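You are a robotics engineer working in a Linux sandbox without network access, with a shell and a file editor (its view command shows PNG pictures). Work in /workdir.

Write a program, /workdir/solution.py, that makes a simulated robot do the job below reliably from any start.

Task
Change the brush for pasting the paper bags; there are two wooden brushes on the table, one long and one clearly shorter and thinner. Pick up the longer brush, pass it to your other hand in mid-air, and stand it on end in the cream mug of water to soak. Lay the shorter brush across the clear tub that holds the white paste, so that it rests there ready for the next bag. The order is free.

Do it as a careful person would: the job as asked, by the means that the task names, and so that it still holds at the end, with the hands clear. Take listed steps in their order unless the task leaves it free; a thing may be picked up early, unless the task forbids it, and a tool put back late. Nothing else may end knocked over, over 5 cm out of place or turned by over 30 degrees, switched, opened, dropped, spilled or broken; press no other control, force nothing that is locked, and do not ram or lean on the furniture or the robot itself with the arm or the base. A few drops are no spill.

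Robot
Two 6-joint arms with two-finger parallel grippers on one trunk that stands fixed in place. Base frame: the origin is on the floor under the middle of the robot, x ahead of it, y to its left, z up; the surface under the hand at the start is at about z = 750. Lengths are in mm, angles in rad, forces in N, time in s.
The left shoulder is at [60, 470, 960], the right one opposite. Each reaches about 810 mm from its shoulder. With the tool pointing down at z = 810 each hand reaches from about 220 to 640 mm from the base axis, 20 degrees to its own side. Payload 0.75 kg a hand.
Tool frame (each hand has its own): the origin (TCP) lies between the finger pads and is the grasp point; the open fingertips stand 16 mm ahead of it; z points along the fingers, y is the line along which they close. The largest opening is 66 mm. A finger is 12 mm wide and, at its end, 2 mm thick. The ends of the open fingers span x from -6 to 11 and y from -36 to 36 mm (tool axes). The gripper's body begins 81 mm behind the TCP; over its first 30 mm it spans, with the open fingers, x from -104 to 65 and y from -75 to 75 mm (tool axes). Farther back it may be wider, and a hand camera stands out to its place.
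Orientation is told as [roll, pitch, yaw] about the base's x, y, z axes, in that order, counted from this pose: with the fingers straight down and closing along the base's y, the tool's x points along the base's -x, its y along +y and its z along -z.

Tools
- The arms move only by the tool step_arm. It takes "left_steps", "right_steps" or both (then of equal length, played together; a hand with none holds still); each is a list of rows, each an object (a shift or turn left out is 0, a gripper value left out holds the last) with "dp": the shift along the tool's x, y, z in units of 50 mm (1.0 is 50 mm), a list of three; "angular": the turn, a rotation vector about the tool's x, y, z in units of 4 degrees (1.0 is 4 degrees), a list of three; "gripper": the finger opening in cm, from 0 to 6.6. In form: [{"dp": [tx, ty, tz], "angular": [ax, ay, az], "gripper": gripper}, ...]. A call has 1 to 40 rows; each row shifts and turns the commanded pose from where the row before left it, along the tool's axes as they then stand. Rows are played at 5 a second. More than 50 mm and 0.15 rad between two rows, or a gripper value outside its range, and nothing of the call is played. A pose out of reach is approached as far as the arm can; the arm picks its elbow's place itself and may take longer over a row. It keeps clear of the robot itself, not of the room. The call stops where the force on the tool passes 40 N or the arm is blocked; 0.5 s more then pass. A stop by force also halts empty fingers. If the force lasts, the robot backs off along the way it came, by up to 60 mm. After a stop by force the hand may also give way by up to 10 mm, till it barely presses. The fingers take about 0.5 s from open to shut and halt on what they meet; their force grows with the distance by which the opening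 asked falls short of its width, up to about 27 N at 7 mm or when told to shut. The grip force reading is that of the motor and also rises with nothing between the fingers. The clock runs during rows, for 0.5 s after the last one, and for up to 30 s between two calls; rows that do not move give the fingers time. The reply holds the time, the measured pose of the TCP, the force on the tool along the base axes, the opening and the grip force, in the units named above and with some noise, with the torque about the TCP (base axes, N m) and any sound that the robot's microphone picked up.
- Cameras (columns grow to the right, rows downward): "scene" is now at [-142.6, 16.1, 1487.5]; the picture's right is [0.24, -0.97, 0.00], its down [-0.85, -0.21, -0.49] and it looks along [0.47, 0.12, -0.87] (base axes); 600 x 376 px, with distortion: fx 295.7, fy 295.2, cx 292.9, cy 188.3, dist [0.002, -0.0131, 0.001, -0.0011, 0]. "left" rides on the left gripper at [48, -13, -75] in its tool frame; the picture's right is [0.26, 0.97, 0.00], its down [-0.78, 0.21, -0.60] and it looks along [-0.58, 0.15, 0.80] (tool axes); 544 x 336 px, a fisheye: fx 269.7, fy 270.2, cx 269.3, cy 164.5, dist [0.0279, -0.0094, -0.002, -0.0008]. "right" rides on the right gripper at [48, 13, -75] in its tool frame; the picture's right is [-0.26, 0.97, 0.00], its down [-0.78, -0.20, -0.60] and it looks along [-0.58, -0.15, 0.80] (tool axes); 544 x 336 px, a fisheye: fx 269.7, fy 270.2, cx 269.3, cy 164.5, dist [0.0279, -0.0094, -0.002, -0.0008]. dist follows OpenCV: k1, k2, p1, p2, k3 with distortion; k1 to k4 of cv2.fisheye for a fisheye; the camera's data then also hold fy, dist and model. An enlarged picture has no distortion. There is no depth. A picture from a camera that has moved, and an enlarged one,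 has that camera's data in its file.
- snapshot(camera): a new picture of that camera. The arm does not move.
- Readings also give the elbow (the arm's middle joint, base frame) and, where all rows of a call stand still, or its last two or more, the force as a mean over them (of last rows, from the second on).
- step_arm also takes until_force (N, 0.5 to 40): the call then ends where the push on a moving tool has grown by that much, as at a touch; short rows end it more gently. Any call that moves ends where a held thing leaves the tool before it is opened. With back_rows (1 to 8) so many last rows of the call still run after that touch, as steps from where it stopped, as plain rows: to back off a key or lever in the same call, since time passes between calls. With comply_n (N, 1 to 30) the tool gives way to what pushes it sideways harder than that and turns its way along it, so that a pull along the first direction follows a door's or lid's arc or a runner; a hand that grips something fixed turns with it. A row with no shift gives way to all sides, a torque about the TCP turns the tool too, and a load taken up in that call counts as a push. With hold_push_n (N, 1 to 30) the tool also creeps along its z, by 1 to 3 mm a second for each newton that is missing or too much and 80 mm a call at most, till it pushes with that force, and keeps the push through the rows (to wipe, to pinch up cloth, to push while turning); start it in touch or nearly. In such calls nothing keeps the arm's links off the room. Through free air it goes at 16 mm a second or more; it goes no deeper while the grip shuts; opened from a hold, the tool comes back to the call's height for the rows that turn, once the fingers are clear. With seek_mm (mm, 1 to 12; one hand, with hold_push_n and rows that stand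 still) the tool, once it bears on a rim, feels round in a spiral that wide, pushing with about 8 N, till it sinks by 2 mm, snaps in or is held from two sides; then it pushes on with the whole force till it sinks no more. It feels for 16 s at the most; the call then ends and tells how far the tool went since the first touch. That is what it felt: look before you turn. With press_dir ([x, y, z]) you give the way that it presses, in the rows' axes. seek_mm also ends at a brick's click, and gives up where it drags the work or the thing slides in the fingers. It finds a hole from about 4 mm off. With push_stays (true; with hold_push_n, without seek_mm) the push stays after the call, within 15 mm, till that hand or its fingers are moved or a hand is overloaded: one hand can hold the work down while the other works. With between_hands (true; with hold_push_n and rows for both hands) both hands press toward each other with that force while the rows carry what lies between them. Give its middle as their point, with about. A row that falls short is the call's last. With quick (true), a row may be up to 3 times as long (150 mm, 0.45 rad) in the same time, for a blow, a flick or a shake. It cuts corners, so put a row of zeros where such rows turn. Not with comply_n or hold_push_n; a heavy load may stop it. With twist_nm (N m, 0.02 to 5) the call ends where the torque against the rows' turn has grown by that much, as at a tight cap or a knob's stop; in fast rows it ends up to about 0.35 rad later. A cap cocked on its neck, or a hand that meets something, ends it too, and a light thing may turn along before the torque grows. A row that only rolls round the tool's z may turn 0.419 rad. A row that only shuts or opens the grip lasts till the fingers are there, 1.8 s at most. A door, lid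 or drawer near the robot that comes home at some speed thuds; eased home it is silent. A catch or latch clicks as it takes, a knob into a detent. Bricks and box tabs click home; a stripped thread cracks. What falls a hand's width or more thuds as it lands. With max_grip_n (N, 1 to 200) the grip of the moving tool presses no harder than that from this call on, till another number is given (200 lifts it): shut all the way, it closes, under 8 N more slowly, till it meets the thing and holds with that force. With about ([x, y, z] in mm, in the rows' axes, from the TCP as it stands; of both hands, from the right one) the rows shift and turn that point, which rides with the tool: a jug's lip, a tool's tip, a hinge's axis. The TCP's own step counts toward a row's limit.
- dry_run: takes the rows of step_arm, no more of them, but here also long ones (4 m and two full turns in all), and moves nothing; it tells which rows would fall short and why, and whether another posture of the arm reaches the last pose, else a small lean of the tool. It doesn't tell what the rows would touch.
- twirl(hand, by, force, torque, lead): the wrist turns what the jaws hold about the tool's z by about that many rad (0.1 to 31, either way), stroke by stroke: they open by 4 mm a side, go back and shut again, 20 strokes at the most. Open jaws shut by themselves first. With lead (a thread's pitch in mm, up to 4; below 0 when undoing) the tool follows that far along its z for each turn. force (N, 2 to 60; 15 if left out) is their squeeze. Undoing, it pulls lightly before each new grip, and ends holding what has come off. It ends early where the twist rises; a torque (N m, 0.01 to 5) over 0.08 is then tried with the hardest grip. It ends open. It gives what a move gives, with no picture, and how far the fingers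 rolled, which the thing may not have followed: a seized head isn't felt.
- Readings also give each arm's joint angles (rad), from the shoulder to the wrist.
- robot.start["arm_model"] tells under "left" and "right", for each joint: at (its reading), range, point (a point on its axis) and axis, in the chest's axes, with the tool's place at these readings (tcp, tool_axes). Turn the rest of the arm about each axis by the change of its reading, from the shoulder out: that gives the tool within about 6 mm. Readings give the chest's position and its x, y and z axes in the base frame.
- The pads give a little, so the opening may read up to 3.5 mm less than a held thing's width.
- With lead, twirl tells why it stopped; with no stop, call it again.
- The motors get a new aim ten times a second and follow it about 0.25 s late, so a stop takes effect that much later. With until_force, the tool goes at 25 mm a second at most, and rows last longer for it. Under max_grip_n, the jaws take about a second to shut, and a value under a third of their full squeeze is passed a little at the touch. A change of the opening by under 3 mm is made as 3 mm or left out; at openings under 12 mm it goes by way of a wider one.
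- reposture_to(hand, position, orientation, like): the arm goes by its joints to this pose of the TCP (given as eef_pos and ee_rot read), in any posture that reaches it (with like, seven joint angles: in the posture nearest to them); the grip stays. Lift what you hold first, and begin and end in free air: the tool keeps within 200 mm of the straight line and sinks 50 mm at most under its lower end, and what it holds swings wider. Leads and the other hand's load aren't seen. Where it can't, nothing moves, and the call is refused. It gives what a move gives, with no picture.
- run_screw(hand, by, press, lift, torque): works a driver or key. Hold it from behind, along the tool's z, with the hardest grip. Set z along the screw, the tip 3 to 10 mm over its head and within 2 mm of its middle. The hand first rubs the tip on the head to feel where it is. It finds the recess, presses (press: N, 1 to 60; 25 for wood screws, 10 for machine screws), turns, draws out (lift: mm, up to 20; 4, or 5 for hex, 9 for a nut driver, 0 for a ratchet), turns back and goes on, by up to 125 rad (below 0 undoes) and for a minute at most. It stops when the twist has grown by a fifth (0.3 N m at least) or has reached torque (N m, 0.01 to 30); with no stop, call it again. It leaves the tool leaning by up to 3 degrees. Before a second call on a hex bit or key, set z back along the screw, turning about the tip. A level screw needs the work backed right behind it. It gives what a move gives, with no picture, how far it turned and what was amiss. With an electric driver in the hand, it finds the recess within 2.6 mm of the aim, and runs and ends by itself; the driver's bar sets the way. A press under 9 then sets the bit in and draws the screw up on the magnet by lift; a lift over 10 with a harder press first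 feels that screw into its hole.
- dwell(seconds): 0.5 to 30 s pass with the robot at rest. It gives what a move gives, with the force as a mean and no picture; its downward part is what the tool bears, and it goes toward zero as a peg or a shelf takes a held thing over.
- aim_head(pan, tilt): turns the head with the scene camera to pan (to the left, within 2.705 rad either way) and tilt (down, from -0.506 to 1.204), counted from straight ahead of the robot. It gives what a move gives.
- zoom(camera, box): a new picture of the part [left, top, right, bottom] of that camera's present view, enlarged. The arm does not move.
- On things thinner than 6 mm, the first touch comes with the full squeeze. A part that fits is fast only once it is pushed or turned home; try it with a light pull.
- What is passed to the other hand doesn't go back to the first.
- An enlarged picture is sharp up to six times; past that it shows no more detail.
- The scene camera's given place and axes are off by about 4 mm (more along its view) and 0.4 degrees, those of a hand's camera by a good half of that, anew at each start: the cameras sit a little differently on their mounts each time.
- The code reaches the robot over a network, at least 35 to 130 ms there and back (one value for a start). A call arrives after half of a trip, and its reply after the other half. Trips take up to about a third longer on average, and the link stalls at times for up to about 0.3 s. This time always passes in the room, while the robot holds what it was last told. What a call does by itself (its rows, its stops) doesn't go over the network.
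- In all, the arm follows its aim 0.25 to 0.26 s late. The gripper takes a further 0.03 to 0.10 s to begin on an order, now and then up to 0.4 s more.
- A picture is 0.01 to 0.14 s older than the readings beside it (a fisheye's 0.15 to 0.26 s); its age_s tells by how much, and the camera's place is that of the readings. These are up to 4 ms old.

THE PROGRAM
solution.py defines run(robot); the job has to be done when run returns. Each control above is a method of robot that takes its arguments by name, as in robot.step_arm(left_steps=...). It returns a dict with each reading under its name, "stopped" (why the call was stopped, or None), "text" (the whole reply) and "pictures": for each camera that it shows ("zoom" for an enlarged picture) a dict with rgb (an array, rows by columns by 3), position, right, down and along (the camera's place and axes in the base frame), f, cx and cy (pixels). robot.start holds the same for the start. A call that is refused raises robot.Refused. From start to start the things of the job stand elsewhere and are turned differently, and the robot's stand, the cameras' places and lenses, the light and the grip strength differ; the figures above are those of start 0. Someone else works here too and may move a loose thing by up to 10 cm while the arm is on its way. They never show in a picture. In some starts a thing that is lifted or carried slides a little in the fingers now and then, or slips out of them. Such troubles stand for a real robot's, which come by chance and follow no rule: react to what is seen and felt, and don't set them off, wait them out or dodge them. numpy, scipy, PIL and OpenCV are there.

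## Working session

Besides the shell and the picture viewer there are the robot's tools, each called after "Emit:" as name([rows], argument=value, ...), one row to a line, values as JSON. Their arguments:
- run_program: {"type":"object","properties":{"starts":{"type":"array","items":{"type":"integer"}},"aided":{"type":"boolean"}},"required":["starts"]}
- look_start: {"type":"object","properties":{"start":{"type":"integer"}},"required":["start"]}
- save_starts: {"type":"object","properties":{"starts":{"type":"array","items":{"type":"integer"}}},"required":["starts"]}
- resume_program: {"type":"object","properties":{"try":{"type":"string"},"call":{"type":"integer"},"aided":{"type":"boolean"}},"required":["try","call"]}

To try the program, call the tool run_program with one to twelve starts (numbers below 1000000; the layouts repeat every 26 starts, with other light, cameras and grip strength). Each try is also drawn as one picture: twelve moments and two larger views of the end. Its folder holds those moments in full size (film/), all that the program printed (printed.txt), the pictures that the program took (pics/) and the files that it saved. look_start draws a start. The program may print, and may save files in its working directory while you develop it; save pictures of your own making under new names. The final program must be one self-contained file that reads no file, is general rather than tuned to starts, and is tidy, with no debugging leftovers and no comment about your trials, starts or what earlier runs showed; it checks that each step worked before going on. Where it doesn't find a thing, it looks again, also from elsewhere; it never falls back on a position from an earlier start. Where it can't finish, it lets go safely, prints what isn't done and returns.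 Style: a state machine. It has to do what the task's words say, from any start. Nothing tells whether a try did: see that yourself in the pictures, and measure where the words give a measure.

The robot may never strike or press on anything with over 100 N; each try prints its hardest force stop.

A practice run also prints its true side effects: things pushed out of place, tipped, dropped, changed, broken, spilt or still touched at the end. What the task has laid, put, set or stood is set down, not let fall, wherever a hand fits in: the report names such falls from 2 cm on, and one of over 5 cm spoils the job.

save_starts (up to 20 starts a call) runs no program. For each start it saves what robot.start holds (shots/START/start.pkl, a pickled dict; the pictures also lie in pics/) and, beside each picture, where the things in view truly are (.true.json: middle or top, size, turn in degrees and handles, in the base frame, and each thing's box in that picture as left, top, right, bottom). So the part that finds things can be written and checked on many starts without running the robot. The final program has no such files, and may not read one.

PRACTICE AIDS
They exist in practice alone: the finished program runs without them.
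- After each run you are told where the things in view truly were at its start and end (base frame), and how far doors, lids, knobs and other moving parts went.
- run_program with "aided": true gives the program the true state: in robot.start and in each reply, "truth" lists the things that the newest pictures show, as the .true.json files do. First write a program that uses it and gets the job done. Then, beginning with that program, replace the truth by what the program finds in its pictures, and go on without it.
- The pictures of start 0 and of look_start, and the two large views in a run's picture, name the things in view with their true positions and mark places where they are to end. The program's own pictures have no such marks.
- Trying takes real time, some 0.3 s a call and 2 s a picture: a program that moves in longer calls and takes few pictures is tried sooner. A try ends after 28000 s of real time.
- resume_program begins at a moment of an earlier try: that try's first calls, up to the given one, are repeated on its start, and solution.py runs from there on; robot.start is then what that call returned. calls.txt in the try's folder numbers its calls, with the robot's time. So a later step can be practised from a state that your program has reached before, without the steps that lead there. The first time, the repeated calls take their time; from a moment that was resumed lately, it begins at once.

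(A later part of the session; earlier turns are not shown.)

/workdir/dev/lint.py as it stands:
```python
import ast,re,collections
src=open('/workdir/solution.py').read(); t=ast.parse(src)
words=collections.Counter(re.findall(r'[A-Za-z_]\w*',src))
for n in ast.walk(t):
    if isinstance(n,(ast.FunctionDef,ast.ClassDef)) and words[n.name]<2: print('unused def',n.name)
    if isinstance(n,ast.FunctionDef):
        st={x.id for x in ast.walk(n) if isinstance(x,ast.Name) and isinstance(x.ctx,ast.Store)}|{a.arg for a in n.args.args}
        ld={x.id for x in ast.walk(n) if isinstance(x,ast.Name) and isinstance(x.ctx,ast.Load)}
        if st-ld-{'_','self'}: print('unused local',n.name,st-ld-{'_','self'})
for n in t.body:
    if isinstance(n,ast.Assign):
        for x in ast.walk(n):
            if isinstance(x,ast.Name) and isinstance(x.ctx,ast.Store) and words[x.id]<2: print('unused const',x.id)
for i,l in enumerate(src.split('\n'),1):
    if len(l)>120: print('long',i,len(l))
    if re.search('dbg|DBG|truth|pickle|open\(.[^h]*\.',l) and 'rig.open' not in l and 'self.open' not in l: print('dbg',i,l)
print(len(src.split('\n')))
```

```bash
cd /workdir && cat build.sh && ./build.sh final && wc -l solution.py && python3 dev/lint.py 2>/dev/null; ls runs | tail -5
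```

```text
#!/bin/sh
cd /workdir/src
if [ "$1" = final ]; then cat a_base.py b_view.py b_find.py c_plan.py d_rig.py e_job.py | grep -v '#DBG' > ../solution.py
else cat a_base.py b_view.py b_find.py c_plan.py d_rig.py e_job.py x_dbg.py > ../solution.py; fi
python3 -m py_compile ../solution.py && wc -l ../solution.py
1574 ../solution.py
1574 solution.py
1575
038_start239
038_start241
038_start242
038_start246
038_start260
```

```bash
cd /workdir && sed -n 1,420p solution.py
```

```text
"""Change the pasting brush.

The long brush is picked up, passed to the other hand and stood in the mug; the
narrow one is laid across the paste tub. Lengths are in mm, angles in rad, and
poses are 4 x 4 matrices in the base frame (most functions take stacks of them).
"""
from collections import Counter, defaultdict
from dataclasses import dataclass, replace

import cv2
import numpy as np
from scipy import ndimage
from scipy.optimize import least_squares
from scipy.spatial.transform import Rotation

X, Y, Z = np.eye(3)
DEG = np.pi / 180
HANDS = ("left", "right")
OTHER = {"left": "right", "right": "left"}

# The things of the job.
TABLE = 750.0
MUG_RIM, MUG_FLOOR = TABLE + 95, TABLE + 7
MUG_RADIUS, MUG_BORE, MUG_HANDLE = 39.0, 35.0, 78.0
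TUB_RIM, PASTE_TOP = TABLE + 56, TABLE + 46
TUB_HALF, TUB_CORNER = np.array([89.0, 60.0]), 16.0


@dataclass(frozen=True)
class Kind:
    """A brush. Its frame has the origin at the butt and x towards the bristles."""
    name: str
    length: float
    wood: float
    balance: float
    diameters: tuple  # of the wooden handle, at equal steps from the butt to the ferrule

    def radius(self, s):
        steps = np.linspace(0, self.wood, len(self.diameters))
        return np.interp(s, steps, self.diameters) / 2


LONG = Kind("long brush", 341.0, 280.0, 190.0, (8.4, 9.7, 10.6, 11.3, 12.3, 12.0))
NARROW = Kind("narrow brush", 248.0, 185.0, 135.0, (6.2, 7.2, 8.0, 8.7, 9.6, 9.2))

# The robot.
SHOULDER = {"left": np.array([60.0, 470.0, 960.0]), "right": np.array([60.0, -470.0, 960.0])}
UPPER_ARM, FOREARM, WRIST_TO_TCP, ELBOW_OFFSET = 305.9, 300.0, 200.0, 0.1974
JOINT_LOW = np.array([-2.0, -1.5, 0.7, -2.85, 0.25, -2.9])
JOINT_HIGH = np.array([2.0, 1.17, 2.9, 2.85, 2.05, 2.9])
PLATE_FRONT, PLATE_BOTTOM, PLATE_TOP = 175.0, 790.0, 831.0
KEEP_OUT = 7.0  # the controller holds the arms this far off the plate
FINGERTIP, WIDE_OPEN = 16.0, 66.0
HAND_CAMERA = np.array([48.0, 0.0, -75.0])
NECK, NECK_TO_EYE = np.array([-207.0, 0.0, 1505.0]), 80.0
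TOOL_DOWN = np.diag([-1.0, 1.0, -1.0])


class Trouble(Exception):
    """A step did not work out."""


# ---------------------------------------------------------------- geometry

def unit(v):
    return v / np.maximum(np.linalg.norm(v, axis=-1, keepdims=True), 1e-9)


def dot(a, b):
    return np.sum(a * b, axis=-1)


def heading(angle):
    return np.stack([np.cos(angle), np.sin(angle), np.zeros_like(angle)], axis=-1)


def scaled(amount, v):
    return np.asarray(amount, float)[..., None] * v


def pose_of(rotation, origin):
    origin = np.asarray(origin, float)
    pose = np.zeros(np.broadcast_shapes(rotation.shape[:-2], origin.shape[:-1]) + (4, 4))
    pose[..., :3, :3], pose[..., :3, 3], pose[..., 3, 3] = rotation, origin, 1
    return pose


def shift(offset):
    return pose_of(np.eye(3), offset)


def turn(axis, angle):
    angle = np.asarray(angle, float)[..., None, None]
    skew = np.cross(np.eye(3), axis)
    return pose_of(np.eye(3) + np.sin(angle) * skew + (1 - np.cos(angle)) * skew @ skew, np.zeros(3))


def frame(origin, x, z_hint=-Z):
    """The pose with this x axis whose z axis is nearest to z_hint."""
    x = unit(x)
    y = unit(np.cross(z_hint, x))
    return pose_of(np.stack(np.broadcast_arrays(x, y, np.cross(x, y)), axis=-1), origin)


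def swivel(a, b):
    """The least turn from direction a to direction b."""
    return pose_of(Rotation.align_vectors([b], [a])[0].as_matrix(), np.zeros(3))


def inverse(pose):
    rotation = np.swapaxes(pose[..., :3, :3], -1, -2)
    return pose_of(rotation, -(rotation @ pose[..., :3, 3:])[..., 0])


def place(pose):
    return pose[..., :3, 3]


def axis_of(pose, index=0):
    return pose[..., :3, index]


def along(brush, s):
    """The point of a brush at s from its butt."""
    return place(brush) + scaled(s, axis_of(brush))


def carry(pose, points):
    return points @ np.swapaxes(pose[..., :3, :3], -1, -2) + place(pose)[..., None, :]


def twist(a, b):
    """The rotation vector from pose a to pose b, in a's axes."""
    return Rotation.from_matrix(a[:3, :3].T @ b[:3, :3]).as_rotvec()


def gap(a, b):
    return np.linalg.norm(place(a) - place(b), axis=-1)


def between(a, b, shares):
    """Poses on the straight way from a to b."""
    rotations = a[:3, :3] @ Rotation.from_rotvec(scaled(shares, twist(a, b))).as_matrix()
    return pose_of(rotations, place(a) + scaled(shares, place(b) - place(a)))


def combinations(*options):
    return [grid.ravel() for grid in np.meshgrid(*options, indexing="ij")]


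# ---------------------------------------------------------------- arm model

def solve_joints(hand, pose):
    """The joint angles for a pose of the TCP, with the elbow up and the wrist bent forward."""
    wrist = place(pose) - WRIST_TO_TCP * axis_of(pose, 2) - SHOULDER[hand]
    waist = np.arctan2(wrist[..., 1], wrist[..., 0])
    cosine = (dot(wrist, wrist) - UPPER_ARM ** 2 - FOREARM ** 2) / (2 * UPPER_ARM * FOREARM)
    bend = np.arccos(np.clip(cosine, -1, 1))
    upper = (np.arctan2(np.hypot(wrist[..., 0], wrist[..., 1]), wrist[..., 2])
             - np.arctan2(FOREARM * np.sin(bend), UPPER_ARM + FOREARM * np.cos(bend)))
    rest = turn(Y, -upper - bend) @ turn(Z, -waist) @ pose
    return np.stack([waist, upper - ELBOW_OFFSET, bend + ELBOW_OFFSET,
                     np.arctan2(rest[..., 1, 2], rest[..., 0, 2]),
                     np.arccos(np.clip(rest[..., 2, 2], -1, 1)),
                     np.arctan2(rest[..., 2, 1], -rest[..., 2, 0])], axis=-1)


def links(hand, joints):
    """The elbow, the wrist and the TCP's pose at these joint angles."""
    q = np.moveaxis(joints, -1, 0)
    upper = shift(SHOULDER[hand]) @ turn(Z, q[0]) @ turn(Y, q[1] + ELBOW_OFFSET)
    elbow = upper @ shift(UPPER_ARM * Z) @ turn(Y, q[2] - ELBOW_OFFSET)
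    wrist = elbow @ shift(FOREARM * Z) @ turn(Z, q[3]) @ turn(Y, q[4]) @ turn(Z, q[5])
    return place(elbow), place(wrist), wrist @ shift(WRIST_TO_TCP * Z)


def strain(joints):
    """A cost that grows towards the joints' limits, the stretched arm and the straight wrist."""
    room = np.minimum(joints - JOINT_LOW, JOINT_HIGH - joints)
    cost = np.clip(1 - room / np.array([0.3, 0.2, 0.35, 0.4, 0.35, 0.35]), 0, None) ** 2 @ [3, 3, 8, 3, 3, 3]
    return np.where(room.min(-1) < 0, np.inf, cost)


FINGER_BALLS = np.array([[2, 1, 3, 7], [-3, 4, -13, 8], [7, 4, -13, 8], [-10, 7, -30, 10],
                         [14, 7, -30, 10], [-15, 8, -52, 11], [18, 8, -52, 11]], float)
BODY_BALLS = np.array([[x, y, -86, 15] for x in (-15, 15) for y in (-62, -31, 0, 31, 62)]
                      + [[-82, 0, -95, 30], [-45, 0, -100, 20], [50, 0, -76, 20],
                         [-10, 0, -120, 32], [0, 0, -160, 35]], float)


def tool_balls(opening):
    """Balls (x, y, z, radius) that fill the gripper, in the tool frame."""
    finger = FINGER_BALLS + [0, opening / 2, 0, 0]
    return np.concatenate([finger, finger * [1, -1, 1, 1], BODY_BALLS])


def brush_balls(kind, brush):
    points = carry(brush, scaled(np.linspace(0, kind.length, 20), X))
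    return np.concatenate([points, np.full(points.shape[:-1] + (1,), 5.0)], axis=-1)


def arm_balls(hand, joints, tool):
    """Balls that fill the arm and what is given in its tool frame, in the base frame."""
    elbow, wrist, tcp = links(hand, joints)
    elbow, wrist = elbow[..., None, :], wrist[..., None, :]
    shares = np.linspace(0, 1, 7)[:, None]
    points = np.concatenate([carry(tcp, tool[..., :3]), wrist + shares * (elbow - wrist),
                             elbow + shares[1:3] * (SHOULDER[hand] - elbow)], axis=-2)
    radii = np.concatenate([np.broadcast_to(tool[..., 3], points.shape[:-2] + tool.shape[-2:-1]),
                            np.full(points.shape[:-2] + (9,), 45.0)], axis=-1)
    return np.concatenate([points, radii[..., None]], axis=-1)


# ---------------------------------------------------------------- obstacles
# An obstacle is a function that gives the distance of points from it.

def outside(*excess):
    excess = np.stack(excess, axis=-1)
    return np.linalg.norm(np.maximum(excess, 0), axis=-1) + np.minimum(excess.max(-1), 0)


def table_top(points):
    return points[..., 2] - TABLE


def base_plate(points):
    height = np.maximum(points[..., 2] - PLATE_TOP, PLATE_BOTTOM - points[..., 2])
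    return outside(points[..., 0] - PLATE_FRONT, height) - KEEP_OUT


def post(centre, radius, top):
    return lambda p: outside(np.linalg.norm(p[..., :2] - centre[:2], axis=-1) - radius, p[..., 2] - top)


def heap(balls):
    return lambda p: np.min([np.linalg.norm(p - ball[:3], axis=-1) - ball[3] for ball in balls], axis=0)


def rod(kind, brush):
    def distance(points):
        s = np.clip(dot(points - place(brush), axis_of(brush)), 0, kind.length)
        return np.linalg.norm(points - along(brush, s), axis=-1) - 6
    return distance


def beyond_rim(tub, points):
    """How far points lie outside the tub's outline, seen from above."""
    x, y = np.moveaxis(np.abs((points - place(tub)) @ tub[:3, :2]) - TUB_HALF + TUB_CORNER, -1, 0)
    return outside(x, y) - TUB_CORNER


def ground(tub, points):
    """The height of what lies under points: the table, the tub's rim or the paste."""
    beyond = beyond_rim(tub, points)
    return np.select([beyond > 3, beyond > -9], [TABLE, TUB_RIM], PASTE_TOP)


def tub_body(tub):
    def distance(points):
        beyond, z = beyond_rim(tub, points), points[..., 2]
        return np.minimum(outside(np.abs(beyond + 4) - 4, z - TUB_RIM), outside(beyond, z - PASTE_TOP))
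    return distance


def mug_body(mug, handle_ways):
    """A mug is told by the middle of its rim."""
    handles = [post(mug + 58 * way, MUG_HANDLE - 60, MUG_RIM - 8) for way in handle_ways]
    parts = [post(mug, MUG_RADIUS + 2, MUG_RIM)] + handles
    return lambda points: np.min([part(points) for part in parts], axis=0)


FIXTURES = [table_top, base_plate] + [post(SHOULDER[hand], radius, top) for hand in HANDS
                                      for radius, top in ((112, 865), (70, 1000))]


def clearances(balls, obstacles):
    return np.stack([np.min(obstacle(balls[..., :3]) - balls[..., 3], axis=-1)
                     for obstacle in obstacles], axis=-1)


def crowding(balls, obstacles, wanted=20.0):
    """A cost that grows as the balls come near an obstacle, and is infinite within one."""
    room = clearances(balls, obstacles)
    cost = np.sum(np.clip(1 - room / wanted, 0, None) ** 2, axis=-1)
    return np.where(room.min(-1) < 0, np.inf, 3 * cost)


def screened(balls, eye, rays, distances, margin):
    """For each ray from the eye, whether one of the balls is in its way within the distance."""
    offsets = balls[..., None, :3] - eye
    miss = np.linalg.norm(np.cross(offsets, rays[..., None, :, :]), axis=-1)
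    nearer = np.linalg.norm(offsets, axis=-1) < distances[..., None, :]
    return np.any((miss < balls[..., None, 3] + margin) & nearer, axis=-2)


def awkwardness(hand, poses, tool, obstacles, wanted=20.0):
    """The cost of each of a stack of poses; tool holds the same balls for all, or a set for each."""
    joints = solve_joints(hand, poses)
    cost = strain(joints)
    free = np.isfinite(cost)
    balls = arm_balls(hand, joints[free], tool if tool.ndim == 2 else tool[free])
    cost[free] += crowding(balls, obstacles, wanted)
    return cost


# ---------------------------------------------------------------- pictures

def tints(rgb):
    """How red and how yellow colours are, whatever their brightness."""
    logs = np.log(rgb + 6.0)
    return logs[..., 0] - logs[..., 1], logs[..., 1] - logs[..., 2]


def colour_cast(rgb):
    """The factors by which a camera tints white and grey things."""
    red, yellow = tints(rgb)
    neutral = (np.abs(red) < 0.2) & (np.abs(yellow) < 0.2) & (rgb[..., 1] > 90) & (rgb.max(-1) < 245)
    if neutral.mean() < 0.02:
        return np.ones(3)
    return np.exp([np.median(red[neutral]), 0, -np.median(yellow[neutral])])


def developed(rgb, cast):
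    """A picture without its colour cast, and with the colour restored that bright places lose."""
    plain = (rgb + 25 * (rgb / 255) ** 6) / cast
    red, green, blue = np.moveaxis(plain, -1, 0)
    plain[..., 0] = np.where(rgb[..., 0] > 248, np.maximum(red, green * (green / (blue + 1)) ** 0.6), red)
    return cv2.GaussianBlur(plain.astype(np.float32), (0, 0), 0.6)


def within(value, low, high, soft):
    return np.clip(np.minimum(value - low, high - value) / soft + 0.5, 0, 1)


def looks_like(rgb, hues, strengths):
    red, yellow = tints(rgb)
    return (within(np.arctan2(yellow, red) / DEG, *hues, 6) * within(np.hypot(red, yellow), *strengths, 0.04)
            * within(rgb[..., 0], 35, np.inf, 15))


def wooden(rgb):
    return looks_like(rgb, (47, 69), (0.25, 0.56))


def bare(rgb):
    """How much colours look like the table's top."""
    return looks_like(rgb, (10, 43), (0.33, 1.0))


def creamy(rgb):
    return looks_like(rgb, (44, 95), (0.08, 0.30))


class View:
    """A picture with the camera that took it."""

    def __init__(self, picture, cast):
        self.rgb = developed(picture["rgb"], cast)
        self.eye = np.asarray(picture["position"], float)
        self.axes = np.array([picture["right"], picture["down"], picture["along"]], float)
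        self.focal = np.array([picture["f"], picture.get("fy", picture["f"])])
        self.centre = np.array([picture["cx"], picture["cy"]])
        self.fisheye = picture["dist"] if picture.get("model") == "fisheye" else None

    def pixels(self, points):
        local = (points - self.eye) @ self.axes.T
        off_axis, depth = np.linalg.norm(local[..., :2], axis=-1) + 1e-9, local[..., 2]
        if self.fisheye is None:
            scale = 1 / np.maximum(depth, 1e-3)
        else:
            angle = np.minimum(np.arctan2(off_axis, depth), 1.4)
            scale = angle * np.polyval([*self.fisheye[::-1], 1], angle ** 2) / off_axis
        return scaled(scale, local[..., :2]) * self.focal + self.centre

    def colours(self, points):
        """What the picture shows at these points; black where they are outside it."""
        pixels = self.pixels(points).astype(np.float32).reshape(-1, points.shape[-2], 2)
        parts = [cv2.remap(self.rgb, pixels[i:i + 30000], None, cv2.INTER_LINEAR)
                 for i in range(0, len(pixels), 30000)]
        return np.concatenate(parts).reshape(points.shape)

    def at_height(self, rays, z):
        return self.eye + scaled((z - self.eye[2]) / rays[..., 2], rays)

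    def align(self, seen, known):
        """Correct the camera's axes so that what it shows at one point is seen at the other."""
        self.axes = carry(swivel(seen - self.eye, known - self.eye), self.axes)


def stitched(pictures):
    """One picture from enlarged parts of the same view."""
    focal = max(part["f"] for part in pictures)
    corners = np.array([(np.array([(0, 0), part["rgb"].shape[1::-1]]) - [part["cx"], part["cy"]]) * focal / part["f"]
                        for part in pictures])
    centre = -corners.min((0, 1))
    width, height = (corners.max((0, 1)) + centre).astype(int)
    rgb = np.zeros((height, width, 3), np.uint8)
    for part, (origin, _) in zip(pictures, corners + centre):
        scale = focal / part["f"]
        cv2.warpAffine(np.ascontiguousarray(part["rgb"]), np.array([[scale, 0, origin[0]], [0, scale, origin[1]]]),
                       (width, height), rgb, cv2.INTER_LINEAR, cv2.BORDER_TRANSPARENT)
    return dict(pictures[0], rgb=rgb, f=focal, cx=centre[0], cy=centre[1])


def level_grid(middle, reach, step):
    """Points round middle at its height, with x along the first index and y along the second."""
    offsets = [np.arange(-half, half + step / 2, step) for half in np.broadcast_to(reach, 2)]
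    return middle + np.stack(np.meshgrid(*offsets, [0.0], indexing="ij"), axis=-1)[:, :, 0]

# ---------------------------------------------------------------- finding the mug and the tub

ROUND = heading(np.arange(0, 360, 10) * DEG)
RESTING_LEAN = 34 * DEG


def best_spot(spots, scores):
    best = np.unravel_index(np.argmax(scores), scores.shape)
    return spots[best], scores[best]
```

```bash
cd /workdir && sed -n 420,800p solution.py
```

```text
def lightness(view, points):
    return np.log(view.colours(points).mean(-1) + 10)


def rim_centre(view, spot):
    """The exact middle of the rim's inner edge, from a spot near it."""
    ways, radii = heading(np.arange(0, 360, 3) * DEG), MUG_BORE + np.arange(-4, 3.1, 0.1)
    for _ in range(2):
        rise = ndimage.gaussian_filter1d(lightness(view, spot + ways[:, None] * radii[:, None]), 5, axis=1, order=1)
        edge = radii[np.argmax(rise, axis=1)]
        circle = least_squares(lambda c: ways[:, :2] @ c[:2] + c[2] - edge, [0, 0, MUG_BORE],
                               loss="cauchy", f_scale=0.4)
        spot = spot + [*circle.x[:2], 0]
    return spot


def find_mug(view, middle, reach):
    """The middle of the mug's rim, or None. The body is a cream patch, the rim a light ring."""
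    spots = level_grid(np.r_[middle[:2], MUG_RIM], reach, 8.0)
    body = np.concatenate([28 * ROUND[::4] - depth * Z for depth in (0, 55, 85)])
    spot, share = best_spot(spots, creamy(view.colours(spots[..., None, :] + body)).mean(-1))
    spots = level_grid(spot, 30, 1.0)
    inner, rim, outer = [lightness(view, spots[..., None, :] + radius * ROUND)
                         for radius in (MUG_BORE - 3, MUG_BORE + 2, MUG_RADIUS + 3)]
    spot, ring = best_spot(spots, np.clip(np.minimum(rim - inner, np.abs(rim - outer)) / 0.12, 0, 1).mean(-1))
    return rim_centre(view, spot) if share > 0.4 and ring > 0.55 else None


def handle_ways(view, mug):
    """The directions in which the mug's handle may stick out; the body can hide some."""
    arch = [mug + reach * ROUND - depth * Z for reach, depth in ((52, 17), (64, 23), (72, 36), (70, 52), (58, 68))]
    red, yellow = tints(view.colours(np.stack(arch, axis=1)))
    share = (within(red, -0.1, 0.27, 0.05) * within(yellow, 0.04, 0.35, 0.03)).mean(-1)
    return ROUND[share > min(0.7, share.max() - 0.1)]


def tub_outline():
    """Points round the tub's rim in its own frame, and the outward direction at each."""
    angles = np.arange(0, 360, 5) * DEG
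    rays = heading(angles) * np.r_[TUB_HALF, 0]
    points = rays / np.max(np.abs(rays[:, :2]) / TUB_HALF, axis=1, keepdims=True)
    core = np.clip(points, -np.r_[TUB_HALF - TUB_CORNER, 0], np.r_[TUB_HALF - TUB_CORNER, 0])
    normals = unit(points - core)
    return core + TUB_CORNER * normals, normals


def gradient(image, blur):
    """As complex numbers, so that their squares tell an edge's direction without its sign."""
    return ndimage.gaussian_filter(image, blur, (1, 0)) + 1j * ndimage.gaussian_filter(image, blur, (0, 1))


def lumpy_white(rgb, light):
    """Where pale things are shaded in all directions, as paste is and the edges of paper are not."""
    pale = ndimage.minimum_filter(within(np.hypot(*tints(rgb)), -1, 0.15, 0.05) * (rgb[..., 1] > 60), 5)
    squares = (pale * gradient(light, 1.2)) ** 2
    undirected = ndimage.gaussian_filter(np.abs(squares), 4) - np.abs(ndimage.gaussian_filter(squares, 4))
    return within(np.sqrt(np.maximum(undirected, 0)), 0.007, np.inf, 0.007)


def find_tub(view, middle, reach, trust=0.0):
    """The tub's frame, on the middle of its rim, or None. It is an outline round lumpy white paste.

    A match close to the middle is favoured by trust, which makes up for what an arm hides.
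    """
    step, margin = 1.5, 80
    spots = level_grid(np.r_[middle[:2], TUB_RIM], np.add(reach, margin * step), step)
    rgb = view.colours(spots)
    light, table = np.log(rgb.mean(-1) + 10), bare(rgb)
    squares = gradient(light, 0.8) ** 2
    edges = ndimage.gaussian_filter(squares / (np.abs(squares) + 0.02 ** 2), 1.0)
    favour = trust * (np.linalg.norm((spots - middle)[..., :2], axis=-1) < 15)
    paste = np.where(favour > 0, 1.0, np.minimum(ndimage.uniform_filter(lumpy_white(rgb, light), 50) / 0.85, 1))
    cells = np.argwhere(paste[margin:-margin:2, margin:-margin:2] > 0.4) * 2 + margin
    if not len(cells):
        return None

    def values(image, offsets):
        rows, columns = np.round(offsets[:, :2] / step).astype(int).T
        return image.ravel()[(cells @ [image.shape[1], 1])[:, None] + rows * image.shape[1] + columns]

    best, best_score = None, 0.0
    for yaw in np.arange(0, 180, 3) * DEG:
        points, normals = [carry(turn(Z, yaw), part) for part in tub_outline()]
        facing = (normals[:, 0] - 1j * normals[:, 1]) ** 2
        scores = ((values(edges, points) * facing).real + values(table, points + 6 * normals) / 2
                  - values(table, points - 4 * normals)).mean(-1) * paste[tuple(cells.T)]
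        cell, score = best_spot(cells, scores + favour[tuple(cells.T)])
        if score > best_score:
            best, best_score = shift(spots[tuple(cell)]) @ turn(Z, yaw), score
    return best if best_score > 0.4 else None


# ---------------------------------------------------------------- finding the brushes

@dataclass
class Trace:
    """A wooden handle in a picture, as rays from the camera."""
    eye: np.ndarray
    focal: float
    sides: np.ndarray  # along its two edges
    ends: np.ndarray
    whole: np.ndarray  # for each end: the wood stops there, it is not just hidden
    tufts: np.ndarray  # for each end: how clearly a ferrule goes on from it

    def flipped(self):
        return Trace(self.eye, self.focal, self.sides[::-1], self.ends[::-1], self.whole[::-1], self.tufts[::-1])


def facing(view, line):
    """The same line with its y axis across the line of sight."""
    return frame(place(line), axis_of(line), place(line) - view.eye)


def strip(view, line, s, t):
    return view.colours(along(line, s)[:, None] + scaled(t, axis_of(line, 1)))


def seek_handle(view, line, s, pivot, reach, swing):
    """The line of the clearest wooden stripe over the stretch s that passes within reach at the pivot."""
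    line, half = facing(view, line), 130
    core = ndimage.uniform_filter1d(wooden(strip(view, line, s, np.arange(-half, half + 1.0))), 7, axis=1)
    stripe = core - np.maximum(np.roll(core, 13, 1), np.roll(core, -13, 1))
    offset, slope = combinations(np.arange(-reach, reach + 1.0), np.arange(-swing, swing + 1e-6, 0.01))
    columns = np.clip(np.round(offset[:, None] + slope[:, None] * (s - pivot)).astype(int) + half, 0, 2 * half)
    best = np.argmax(stripe[np.arange(len(s)), columns].mean(-1) * (1 - 0.3 * (offset / reach) ** 2))
    return line @ shift([pivot, offset[best], 0]) @ turn(Z, np.arctan(slope[best])) @ shift(-pivot * X)


def runs(mask):
    return np.flatnonzero(np.diff(np.r_[0, mask.astype(int), 0])).reshape(-1, 2)


def covers(lanes):
    """Where something in front lies over the middle one of three lanes and on beside it."""
    return lanes[:, 1] & (lanes[:, 0] | lanes[:, 2])


def trace_handle(view, line, first, last):
    """The handle that lies on a line between first and last, or None."""
    s, t = np.arange(first - 60, last + 60.0), np.arange(-16, 16.1, 0.25)
    middle = len(t) // 2
    rgb = ndimage.uniform_filter1d(strip(view, line, s, t), 3, axis=0)
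    wood = wooden(rgb)
    present = (wood[:, middle - 8:middle + 9].mean(1) > 0.4) & (s >= first) & (s <= last)
    present = ndimage.binary_opening(present, np.ones(5))
    if present.sum() < 25:
        return None
    lanes = ndimage.uniform_filter1d(rgb, 9, axis=1)[:, [middle - 44, middle, middle + 44]]
    dark = (lanes[..., 0] < 0.5 * np.median(lanes[present, 1, 0])) & (tints(lanes)[0] < 0.25)
    joined = ndimage.binary_closing(present | dark[:, 1], np.ones(14))
    start, stop = max(runs(joined), key=lambda run: present[run[0]:run[1]].sum())
    rows = start + np.flatnonzero(present[start:stop])
    if len(rows) < 25:
        return None

    contrast = np.linalg.norm(ndimage.gaussian_filter1d(rgb, 1.5, axis=1, order=1), axis=-1)
    sides = []
    for row in rows[2:-2:3]:
        band = max(runs(ndimage.binary_closing(wood[row] > 0.4, np.ones(7))),
                   key=lambda run: min(run[1], middle + 12) - max(run[0], middle - 12), default=(0, 0))
        if 6 <= band[0] and band[1] <= len(t) - 6:
            edges = [edge - 6 + np.argmax(contrast[row, edge - 6:edge + 6]) for edge in band]
            sides.append(along(line, s[row]) + scaled(t[edges], axis_of(line, 1)))
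    if len(sides) < 6:
        return None

    hidden = covers(dark) | covers(creamy(lanes) > 0.5) | (looks_like(lanes[:, 1], (44, 95), (0.2, 0.6)) > 0.5)
    stands_out = np.linalg.norm(np.diff(np.log(lanes + 10), axis=1), axis=-1).min(1)
    tuft = np.clip(stands_out / 0.3, 0, 1) * within(tints(lanes[:, 1])[0], -1, 0.25, 0.1)
    beyond = np.array([rows[0] - np.arange(3, 50), rows[-1] + np.arange(3, 50)])
    return Trace(view.eye, view.focal[0], unit(np.swapaxes(sides, 0, 1) - view.eye),
                 unit(along(line, s[rows[[0, -1]]]) - view.eye),
                 hidden[beyond[:, :20]].mean(1) < 0.4, tuft[beyond].mean(1))


def passing(eye, rays, brush):
    """Where rays pass a brush: how far along it, how far aside, how far away, and at what angle."""
    direction, offset = axis_of(brush), place(brush) - eye
    cosine, normal = rays @ direction, np.cross(direction, rays)
    sine = np.linalg.norm(normal, axis=-1)
    s = (cosine * (rays @ offset) - offset @ direction) / sine ** 2
    return s, normal @ offset / sine, rays @ offset + s * cosine, np.arctan2(sine, cosine)


def trace_errors(trace, kind, brush, blur):
    """How far a trace is from the outline of a brush, whose edges the picture shows blur pixels too far out."""
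    s, aside, distance, _ = passing(trace.eye, trace.sides, brush)
    sides = ([[-1], [1]] * aside - kind.radius(s)) / distance * trace.focal - blur
    sides = sides / (1 + (sides / 2) ** 2) ** np.where(sides < 0, 0.5, 0.25) * 6 / np.sqrt(sides.size)
    s, _, distance, angle = passing(trace.eye, trace.ends, brush)
    ends = np.array([0, kind.wood])
    bulge = kind.radius(ends) / np.tan(angle)
    overshoot = s - ends - [-abs(bulge[0]), bulge[1]]
    overshoot = np.where(trace.whole, overshoot, [min(overshoot[0], 0), max(overshoot[1], 0)])
    ends = overshoot / (1.5 + 1.5 * distance / trace.focal / np.sin(angle))
    return np.r_[sides.ravel(), ends / (1 + (ends / 3) ** 2) ** 0.25]


def fit_brush(traces, kind, guess, pivot, slack, swing):
    """The pose that explains the traces best, and its misfit.

    The guess is trusted within slack (mm along the guess's axes) at the pivot and within swing in direction.
    """
    def posed(change):
        return guess @ shift(pivot * X + change[:3]) @ turn(Z, change[3]) @ turn(Y, change[4]) @ shift(-pivot * X)

    def errors(change):
        return np.concatenate([trace_errors(trace, kind, posed(change), change[5]) for trace in traces]
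                              + [change[:3] / slack, change[3:5] / swing, change[5:] / 0.5])

    result = least_squares(errors, np.zeros(6), x_scale=[5, 5, 5, 0.03, 0.03, 0.5], max_nfev=30)
    return posed(result.x), 2 * result.cost / len(traces)


def measure_brush(views, kind, guess, pivot, slack, swing, screen=None):
    """The pose of a brush that is expected near the guess, or None. The balls of screen may hide its ends."""
    traces = []
    for view in views:
        line = seek_handle(view, guess, np.arange(0, kind.wood, 3.0), pivot, 45, 0.5)
        trace = trace_handle(view, line, -70, kind.wood + 150)
        if trace is None:
            return None
        if screen is not None:
            trace.whole &= ~screened(screen, view.eye, trace.ends, passing(view.eye, trace.ends, guess)[2] + 30, 18)
        traces.append(trace)
    brush, misfit = fit_brush(traces, kind, guess, pivot, slack, swing)
    return brush if misfit < 70 else None


def find_handles(view, middle, reach):
    """Traces of the longest wooden stripes in a stretch of the table."""
    spots = level_grid(np.r_[middle[:2], TABLE + 30], reach, 1.5)
    points = spots[ndimage.binary_opening(wooden(view.colours(spots)) > 0.5, np.ones((3, 3)))]
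    normals, traces = heading(np.arange(180) * DEG), []
    while len(points) > 60 and len(traces) < 5:
        offsets = np.round((points - middle) @ normals.T / 2).astype(int) + 500
        votes = ndimage.uniform_filter1d([np.bincount(row, minlength=1000) for row in offsets.T], 5, axis=1)
        index, offset = np.unravel_index(np.argmax(votes), votes.shape)
        near = np.abs(offsets[:, index] - offset) <= 5
        line = frame(np.median(points[near], axis=0), np.cross(Z, normals[index]))
        line = seek_handle(view, line, np.arange(-150, 150, 2.0), 0.0, 10, 0.1)
        traces.append(trace_handle(view, line, -320, 320))
        points = points[~near]
    return [trace for trace in traces if trace]


def resting_pose(view, trace, kind, tub):
    """How a brush must lie on the table or the tub to give this trace, butt first, and the misfit."""
    heights = np.arange(TABLE + 5, TABLE + 130, 4.0)
    butt, end = [view.at_height(ray, z) for ray, z in zip(trace.ends, combinations(heights, heights))]
    direction, missing = unit(end - butt), kind.wood - np.linalg.norm(end - butt, axis=-1)
    share = 0.5 + (int(trace.whole[1]) - int(trace.whole[0])) / 2
    brush = frame(butt - scaled(share * missing, direction), direction)
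    s = np.linspace(0, kind.length, 60)
    points = carry(brush, scaled(s, X))
    room = points[..., 2] - 5 - ground(tub, points)
    room = np.where(ground(tub, points) == PASTE_TOP, room - np.clip(room, -20, 0), room)
    misfit = ((room[:, s < kind.balance].min(1) / 4) ** 2 + (room[:, s > kind.balance].min(1) / 4) ** 2
              + (np.where(trace.whole.all(), missing, np.minimum(missing, 0)) / (0.025 * kind.wood)) ** 2
              + (np.maximum(missing - 70, 0) / 6) ** 2 + 3 * np.minimum(np.abs(direction[:, 2]) / 0.1, 1))
    return brush[np.argmin(misfit)], misfit.min()


def find_standing(view, mug):
    """The pose of the long brush if it leans in the mug, or None."""
    towards, veer, lean = combinations(np.arange(0, 360, 3) * DEG, np.arange(-18, 19, 6) * DEG,
                                       np.arange(16, 41, 2) * DEG)
    up = scaled(np.sin(lean), heading(towards + veer)) + scaled(np.cos(lean), Z)
    rest = mug + (MUG_BORE - 7) * heading(towards)
    butt = rest + scaled(LONG.length - (MUG_RIM - MUG_FLOOR) / up[:, 2], up)
    rgb = view.colours(butt[:, None] - np.arange(4, 230, 6.0)[:, None] * up[:, None])
    shaft = wooden(rgb).mean(-1) / np.maximum(rgb.any(-1).mean(-1), 0.4)  # it may reach out of the picture
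    span = np.linalg.norm(np.cross(up, unit(butt - view.eye)), axis=-1)
    best = np.argmax(shaft * (1 + span / 3) - np.abs(veer) / 5 - np.abs(lean - RESTING_LEAN) / 2)
    return frame(butt[best], -up[best], X) if shaft[best] > 0.65 else None


def find_lying(view, middle, reach, tub, standing):
    """The poses of the lying brushes that a picture shows, by kind."""
    options = []
    for number, found in enumerate(find_handles(view, middle, reach)):
        if standing is not None and np.abs(passing(view.eye, found.sides, standing)[1]).mean() < 20:
            continue
        for kind in (LONG, NARROW) if standing is None else (NARROW,):
            for trace in (found, found.flipped()):
                brush, misfit = resting_pose(view, trace, kind, tub)
                misfit += fit_brush([trace], kind, brush, kind.wood / 2, 10.0, 3 * DEG)[1]
                misfit += 8 * (1 + trace.tufts[0] - trace.tufts[1]) + 6 * np.sum(~trace.whole)
                options.append((misfit, number, kind, brush))
    brushes, used = {}, set()
    for misfit, number, kind, brush in sorted(options, key=lambda option: option[0]):
        if misfit < 45 and kind not in brushes and number not in used:
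            brushes[kind] = brush
            used.add(number)
    return brushes


def lies_across(tub, brush):
    """Whether the narrow brush rests level on the rim, balanced over the tub, with both ends beyond it."""
    points = along(brush, np.array([0, NARROW.balance, NARROW.length]))
    butt, balance, tip = beyond_rim(tub, points)
    return np.all(np.abs(points[:, 2] - TUB_RIM - 5) < 14) and min(butt, tip) > 5 and balance < -12


class Eyes:
    """Takes the pictures."""

    def __init__(self, robot):
        self.robot, pictures = robot, robot.start["pictures"]
        self.casts = {camera: colour_cast(picture["rgb"]) for camera, picture in pictures.items()}
        self.size = np.array(pictures["scene"]["rgb"].shape[1::-1])
        self.scene = View(pictures["scene"], 1.0)

    def aim(self, pan, tilt):
        self.robot.aim_head(pan=float(pan), tilt=float(tilt))
        ahead, left, up = (turn(Z, pan) @ turn(Y, tilt))[:3, :3].T
        self.scene.eye, self.scene.axes = NECK + NECK_TO_EYE * heading(pan), np.array([-left, -up, ahead])

    def enlarged(self, middle, width):
        half = self.size / 2 * min(width / self.size[0], 1)
        middle = np.clip(middle, half, self.size - half)
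        reply = self.robot.zoom(camera="scene", box=[int(edge) for edge in np.r_[middle - half, middle + half]])
        return reply["pictures"]["zoom"]

    def overview(self, pan, tilt):
        self.aim(pan, tilt)
        parts = [self.enlarged(self.size / 2 + (right, down), 206) for right in (-100, 100) for down in (-85, 40)]
        return View(stitched(parts), self.casts["scene"])

    def close_up(self, points, aside=0.0):
        """A picture that holds the points. Turning the head aside from them shifts the camera, as for stereo."""
        x, y, z = (points.min(0) + points.max(0)) / 2 - NECK
        self.aim(np.arctan2(y, x) + aside, min(np.arctan2(-z, np.hypot(x, y) - NECK_TO_EYE), 0.95))
        pixels = self.scene.pixels(points)
        low, high = pixels.min(0) - 10, pixels.max(0) + 10
        width = max(100, *(high - low) * self.size[0] / self.size)
        return View(self.enlarged((low + high) / 2, width), self.casts["scene"])

    def from_hand(self, hand):
        reply = self.robot.snapshot(camera=hand)
        return View(reply["pictures"][hand], self.casts[hand])

# ---------------------------------------------------------------- planning
# A grip is the pose of a brush in the tool frame.

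PICK_OPENING, NARROW_OPENING = 38.0, 26.0
NEAR, HOVER, LOOK_HEIGHT = 28.0, 65.0, 95.0
BUTT_GRIP, STANDING_GRIP, GRIP_SPACING = 45.0, 115.0, 70.0
LEAN = 24 * DEG
RELAY_COST = 11.0  # of putting a brush down for the other hand to take


@dataclass
class Plan:
    hand: str
    pose: np.ndarray
    grip: np.ndarray
    cost: float


def make_grip(s, side, slant, depth):
    """The brush crosses the fingers at s, depth ahead of the TCP, its bristles towards side * x."""
    direction = scaled(side * np.cos(slant), X) + scaled(np.sin(slant), Z)
    return frame(scaled(depth, Z) - scaled(s, direction), direction, Z)


def grip_of(pose, brush):
    grip = inverse(pose) @ brush
    return frame(place(grip), axis_of(grip), Z)


def centred(grip):
    """The grip once the closing fingers have brought the brush into their middle."""
    return frame(place(grip) * [1, 0, 1], axis_of(grip) * [1, 0, 1], Z)


def held_at(grip):
    """How far from its butt the fingers hold a brush."""
    return -grip[..., 0, 3] / grip[..., 0, 0]
```

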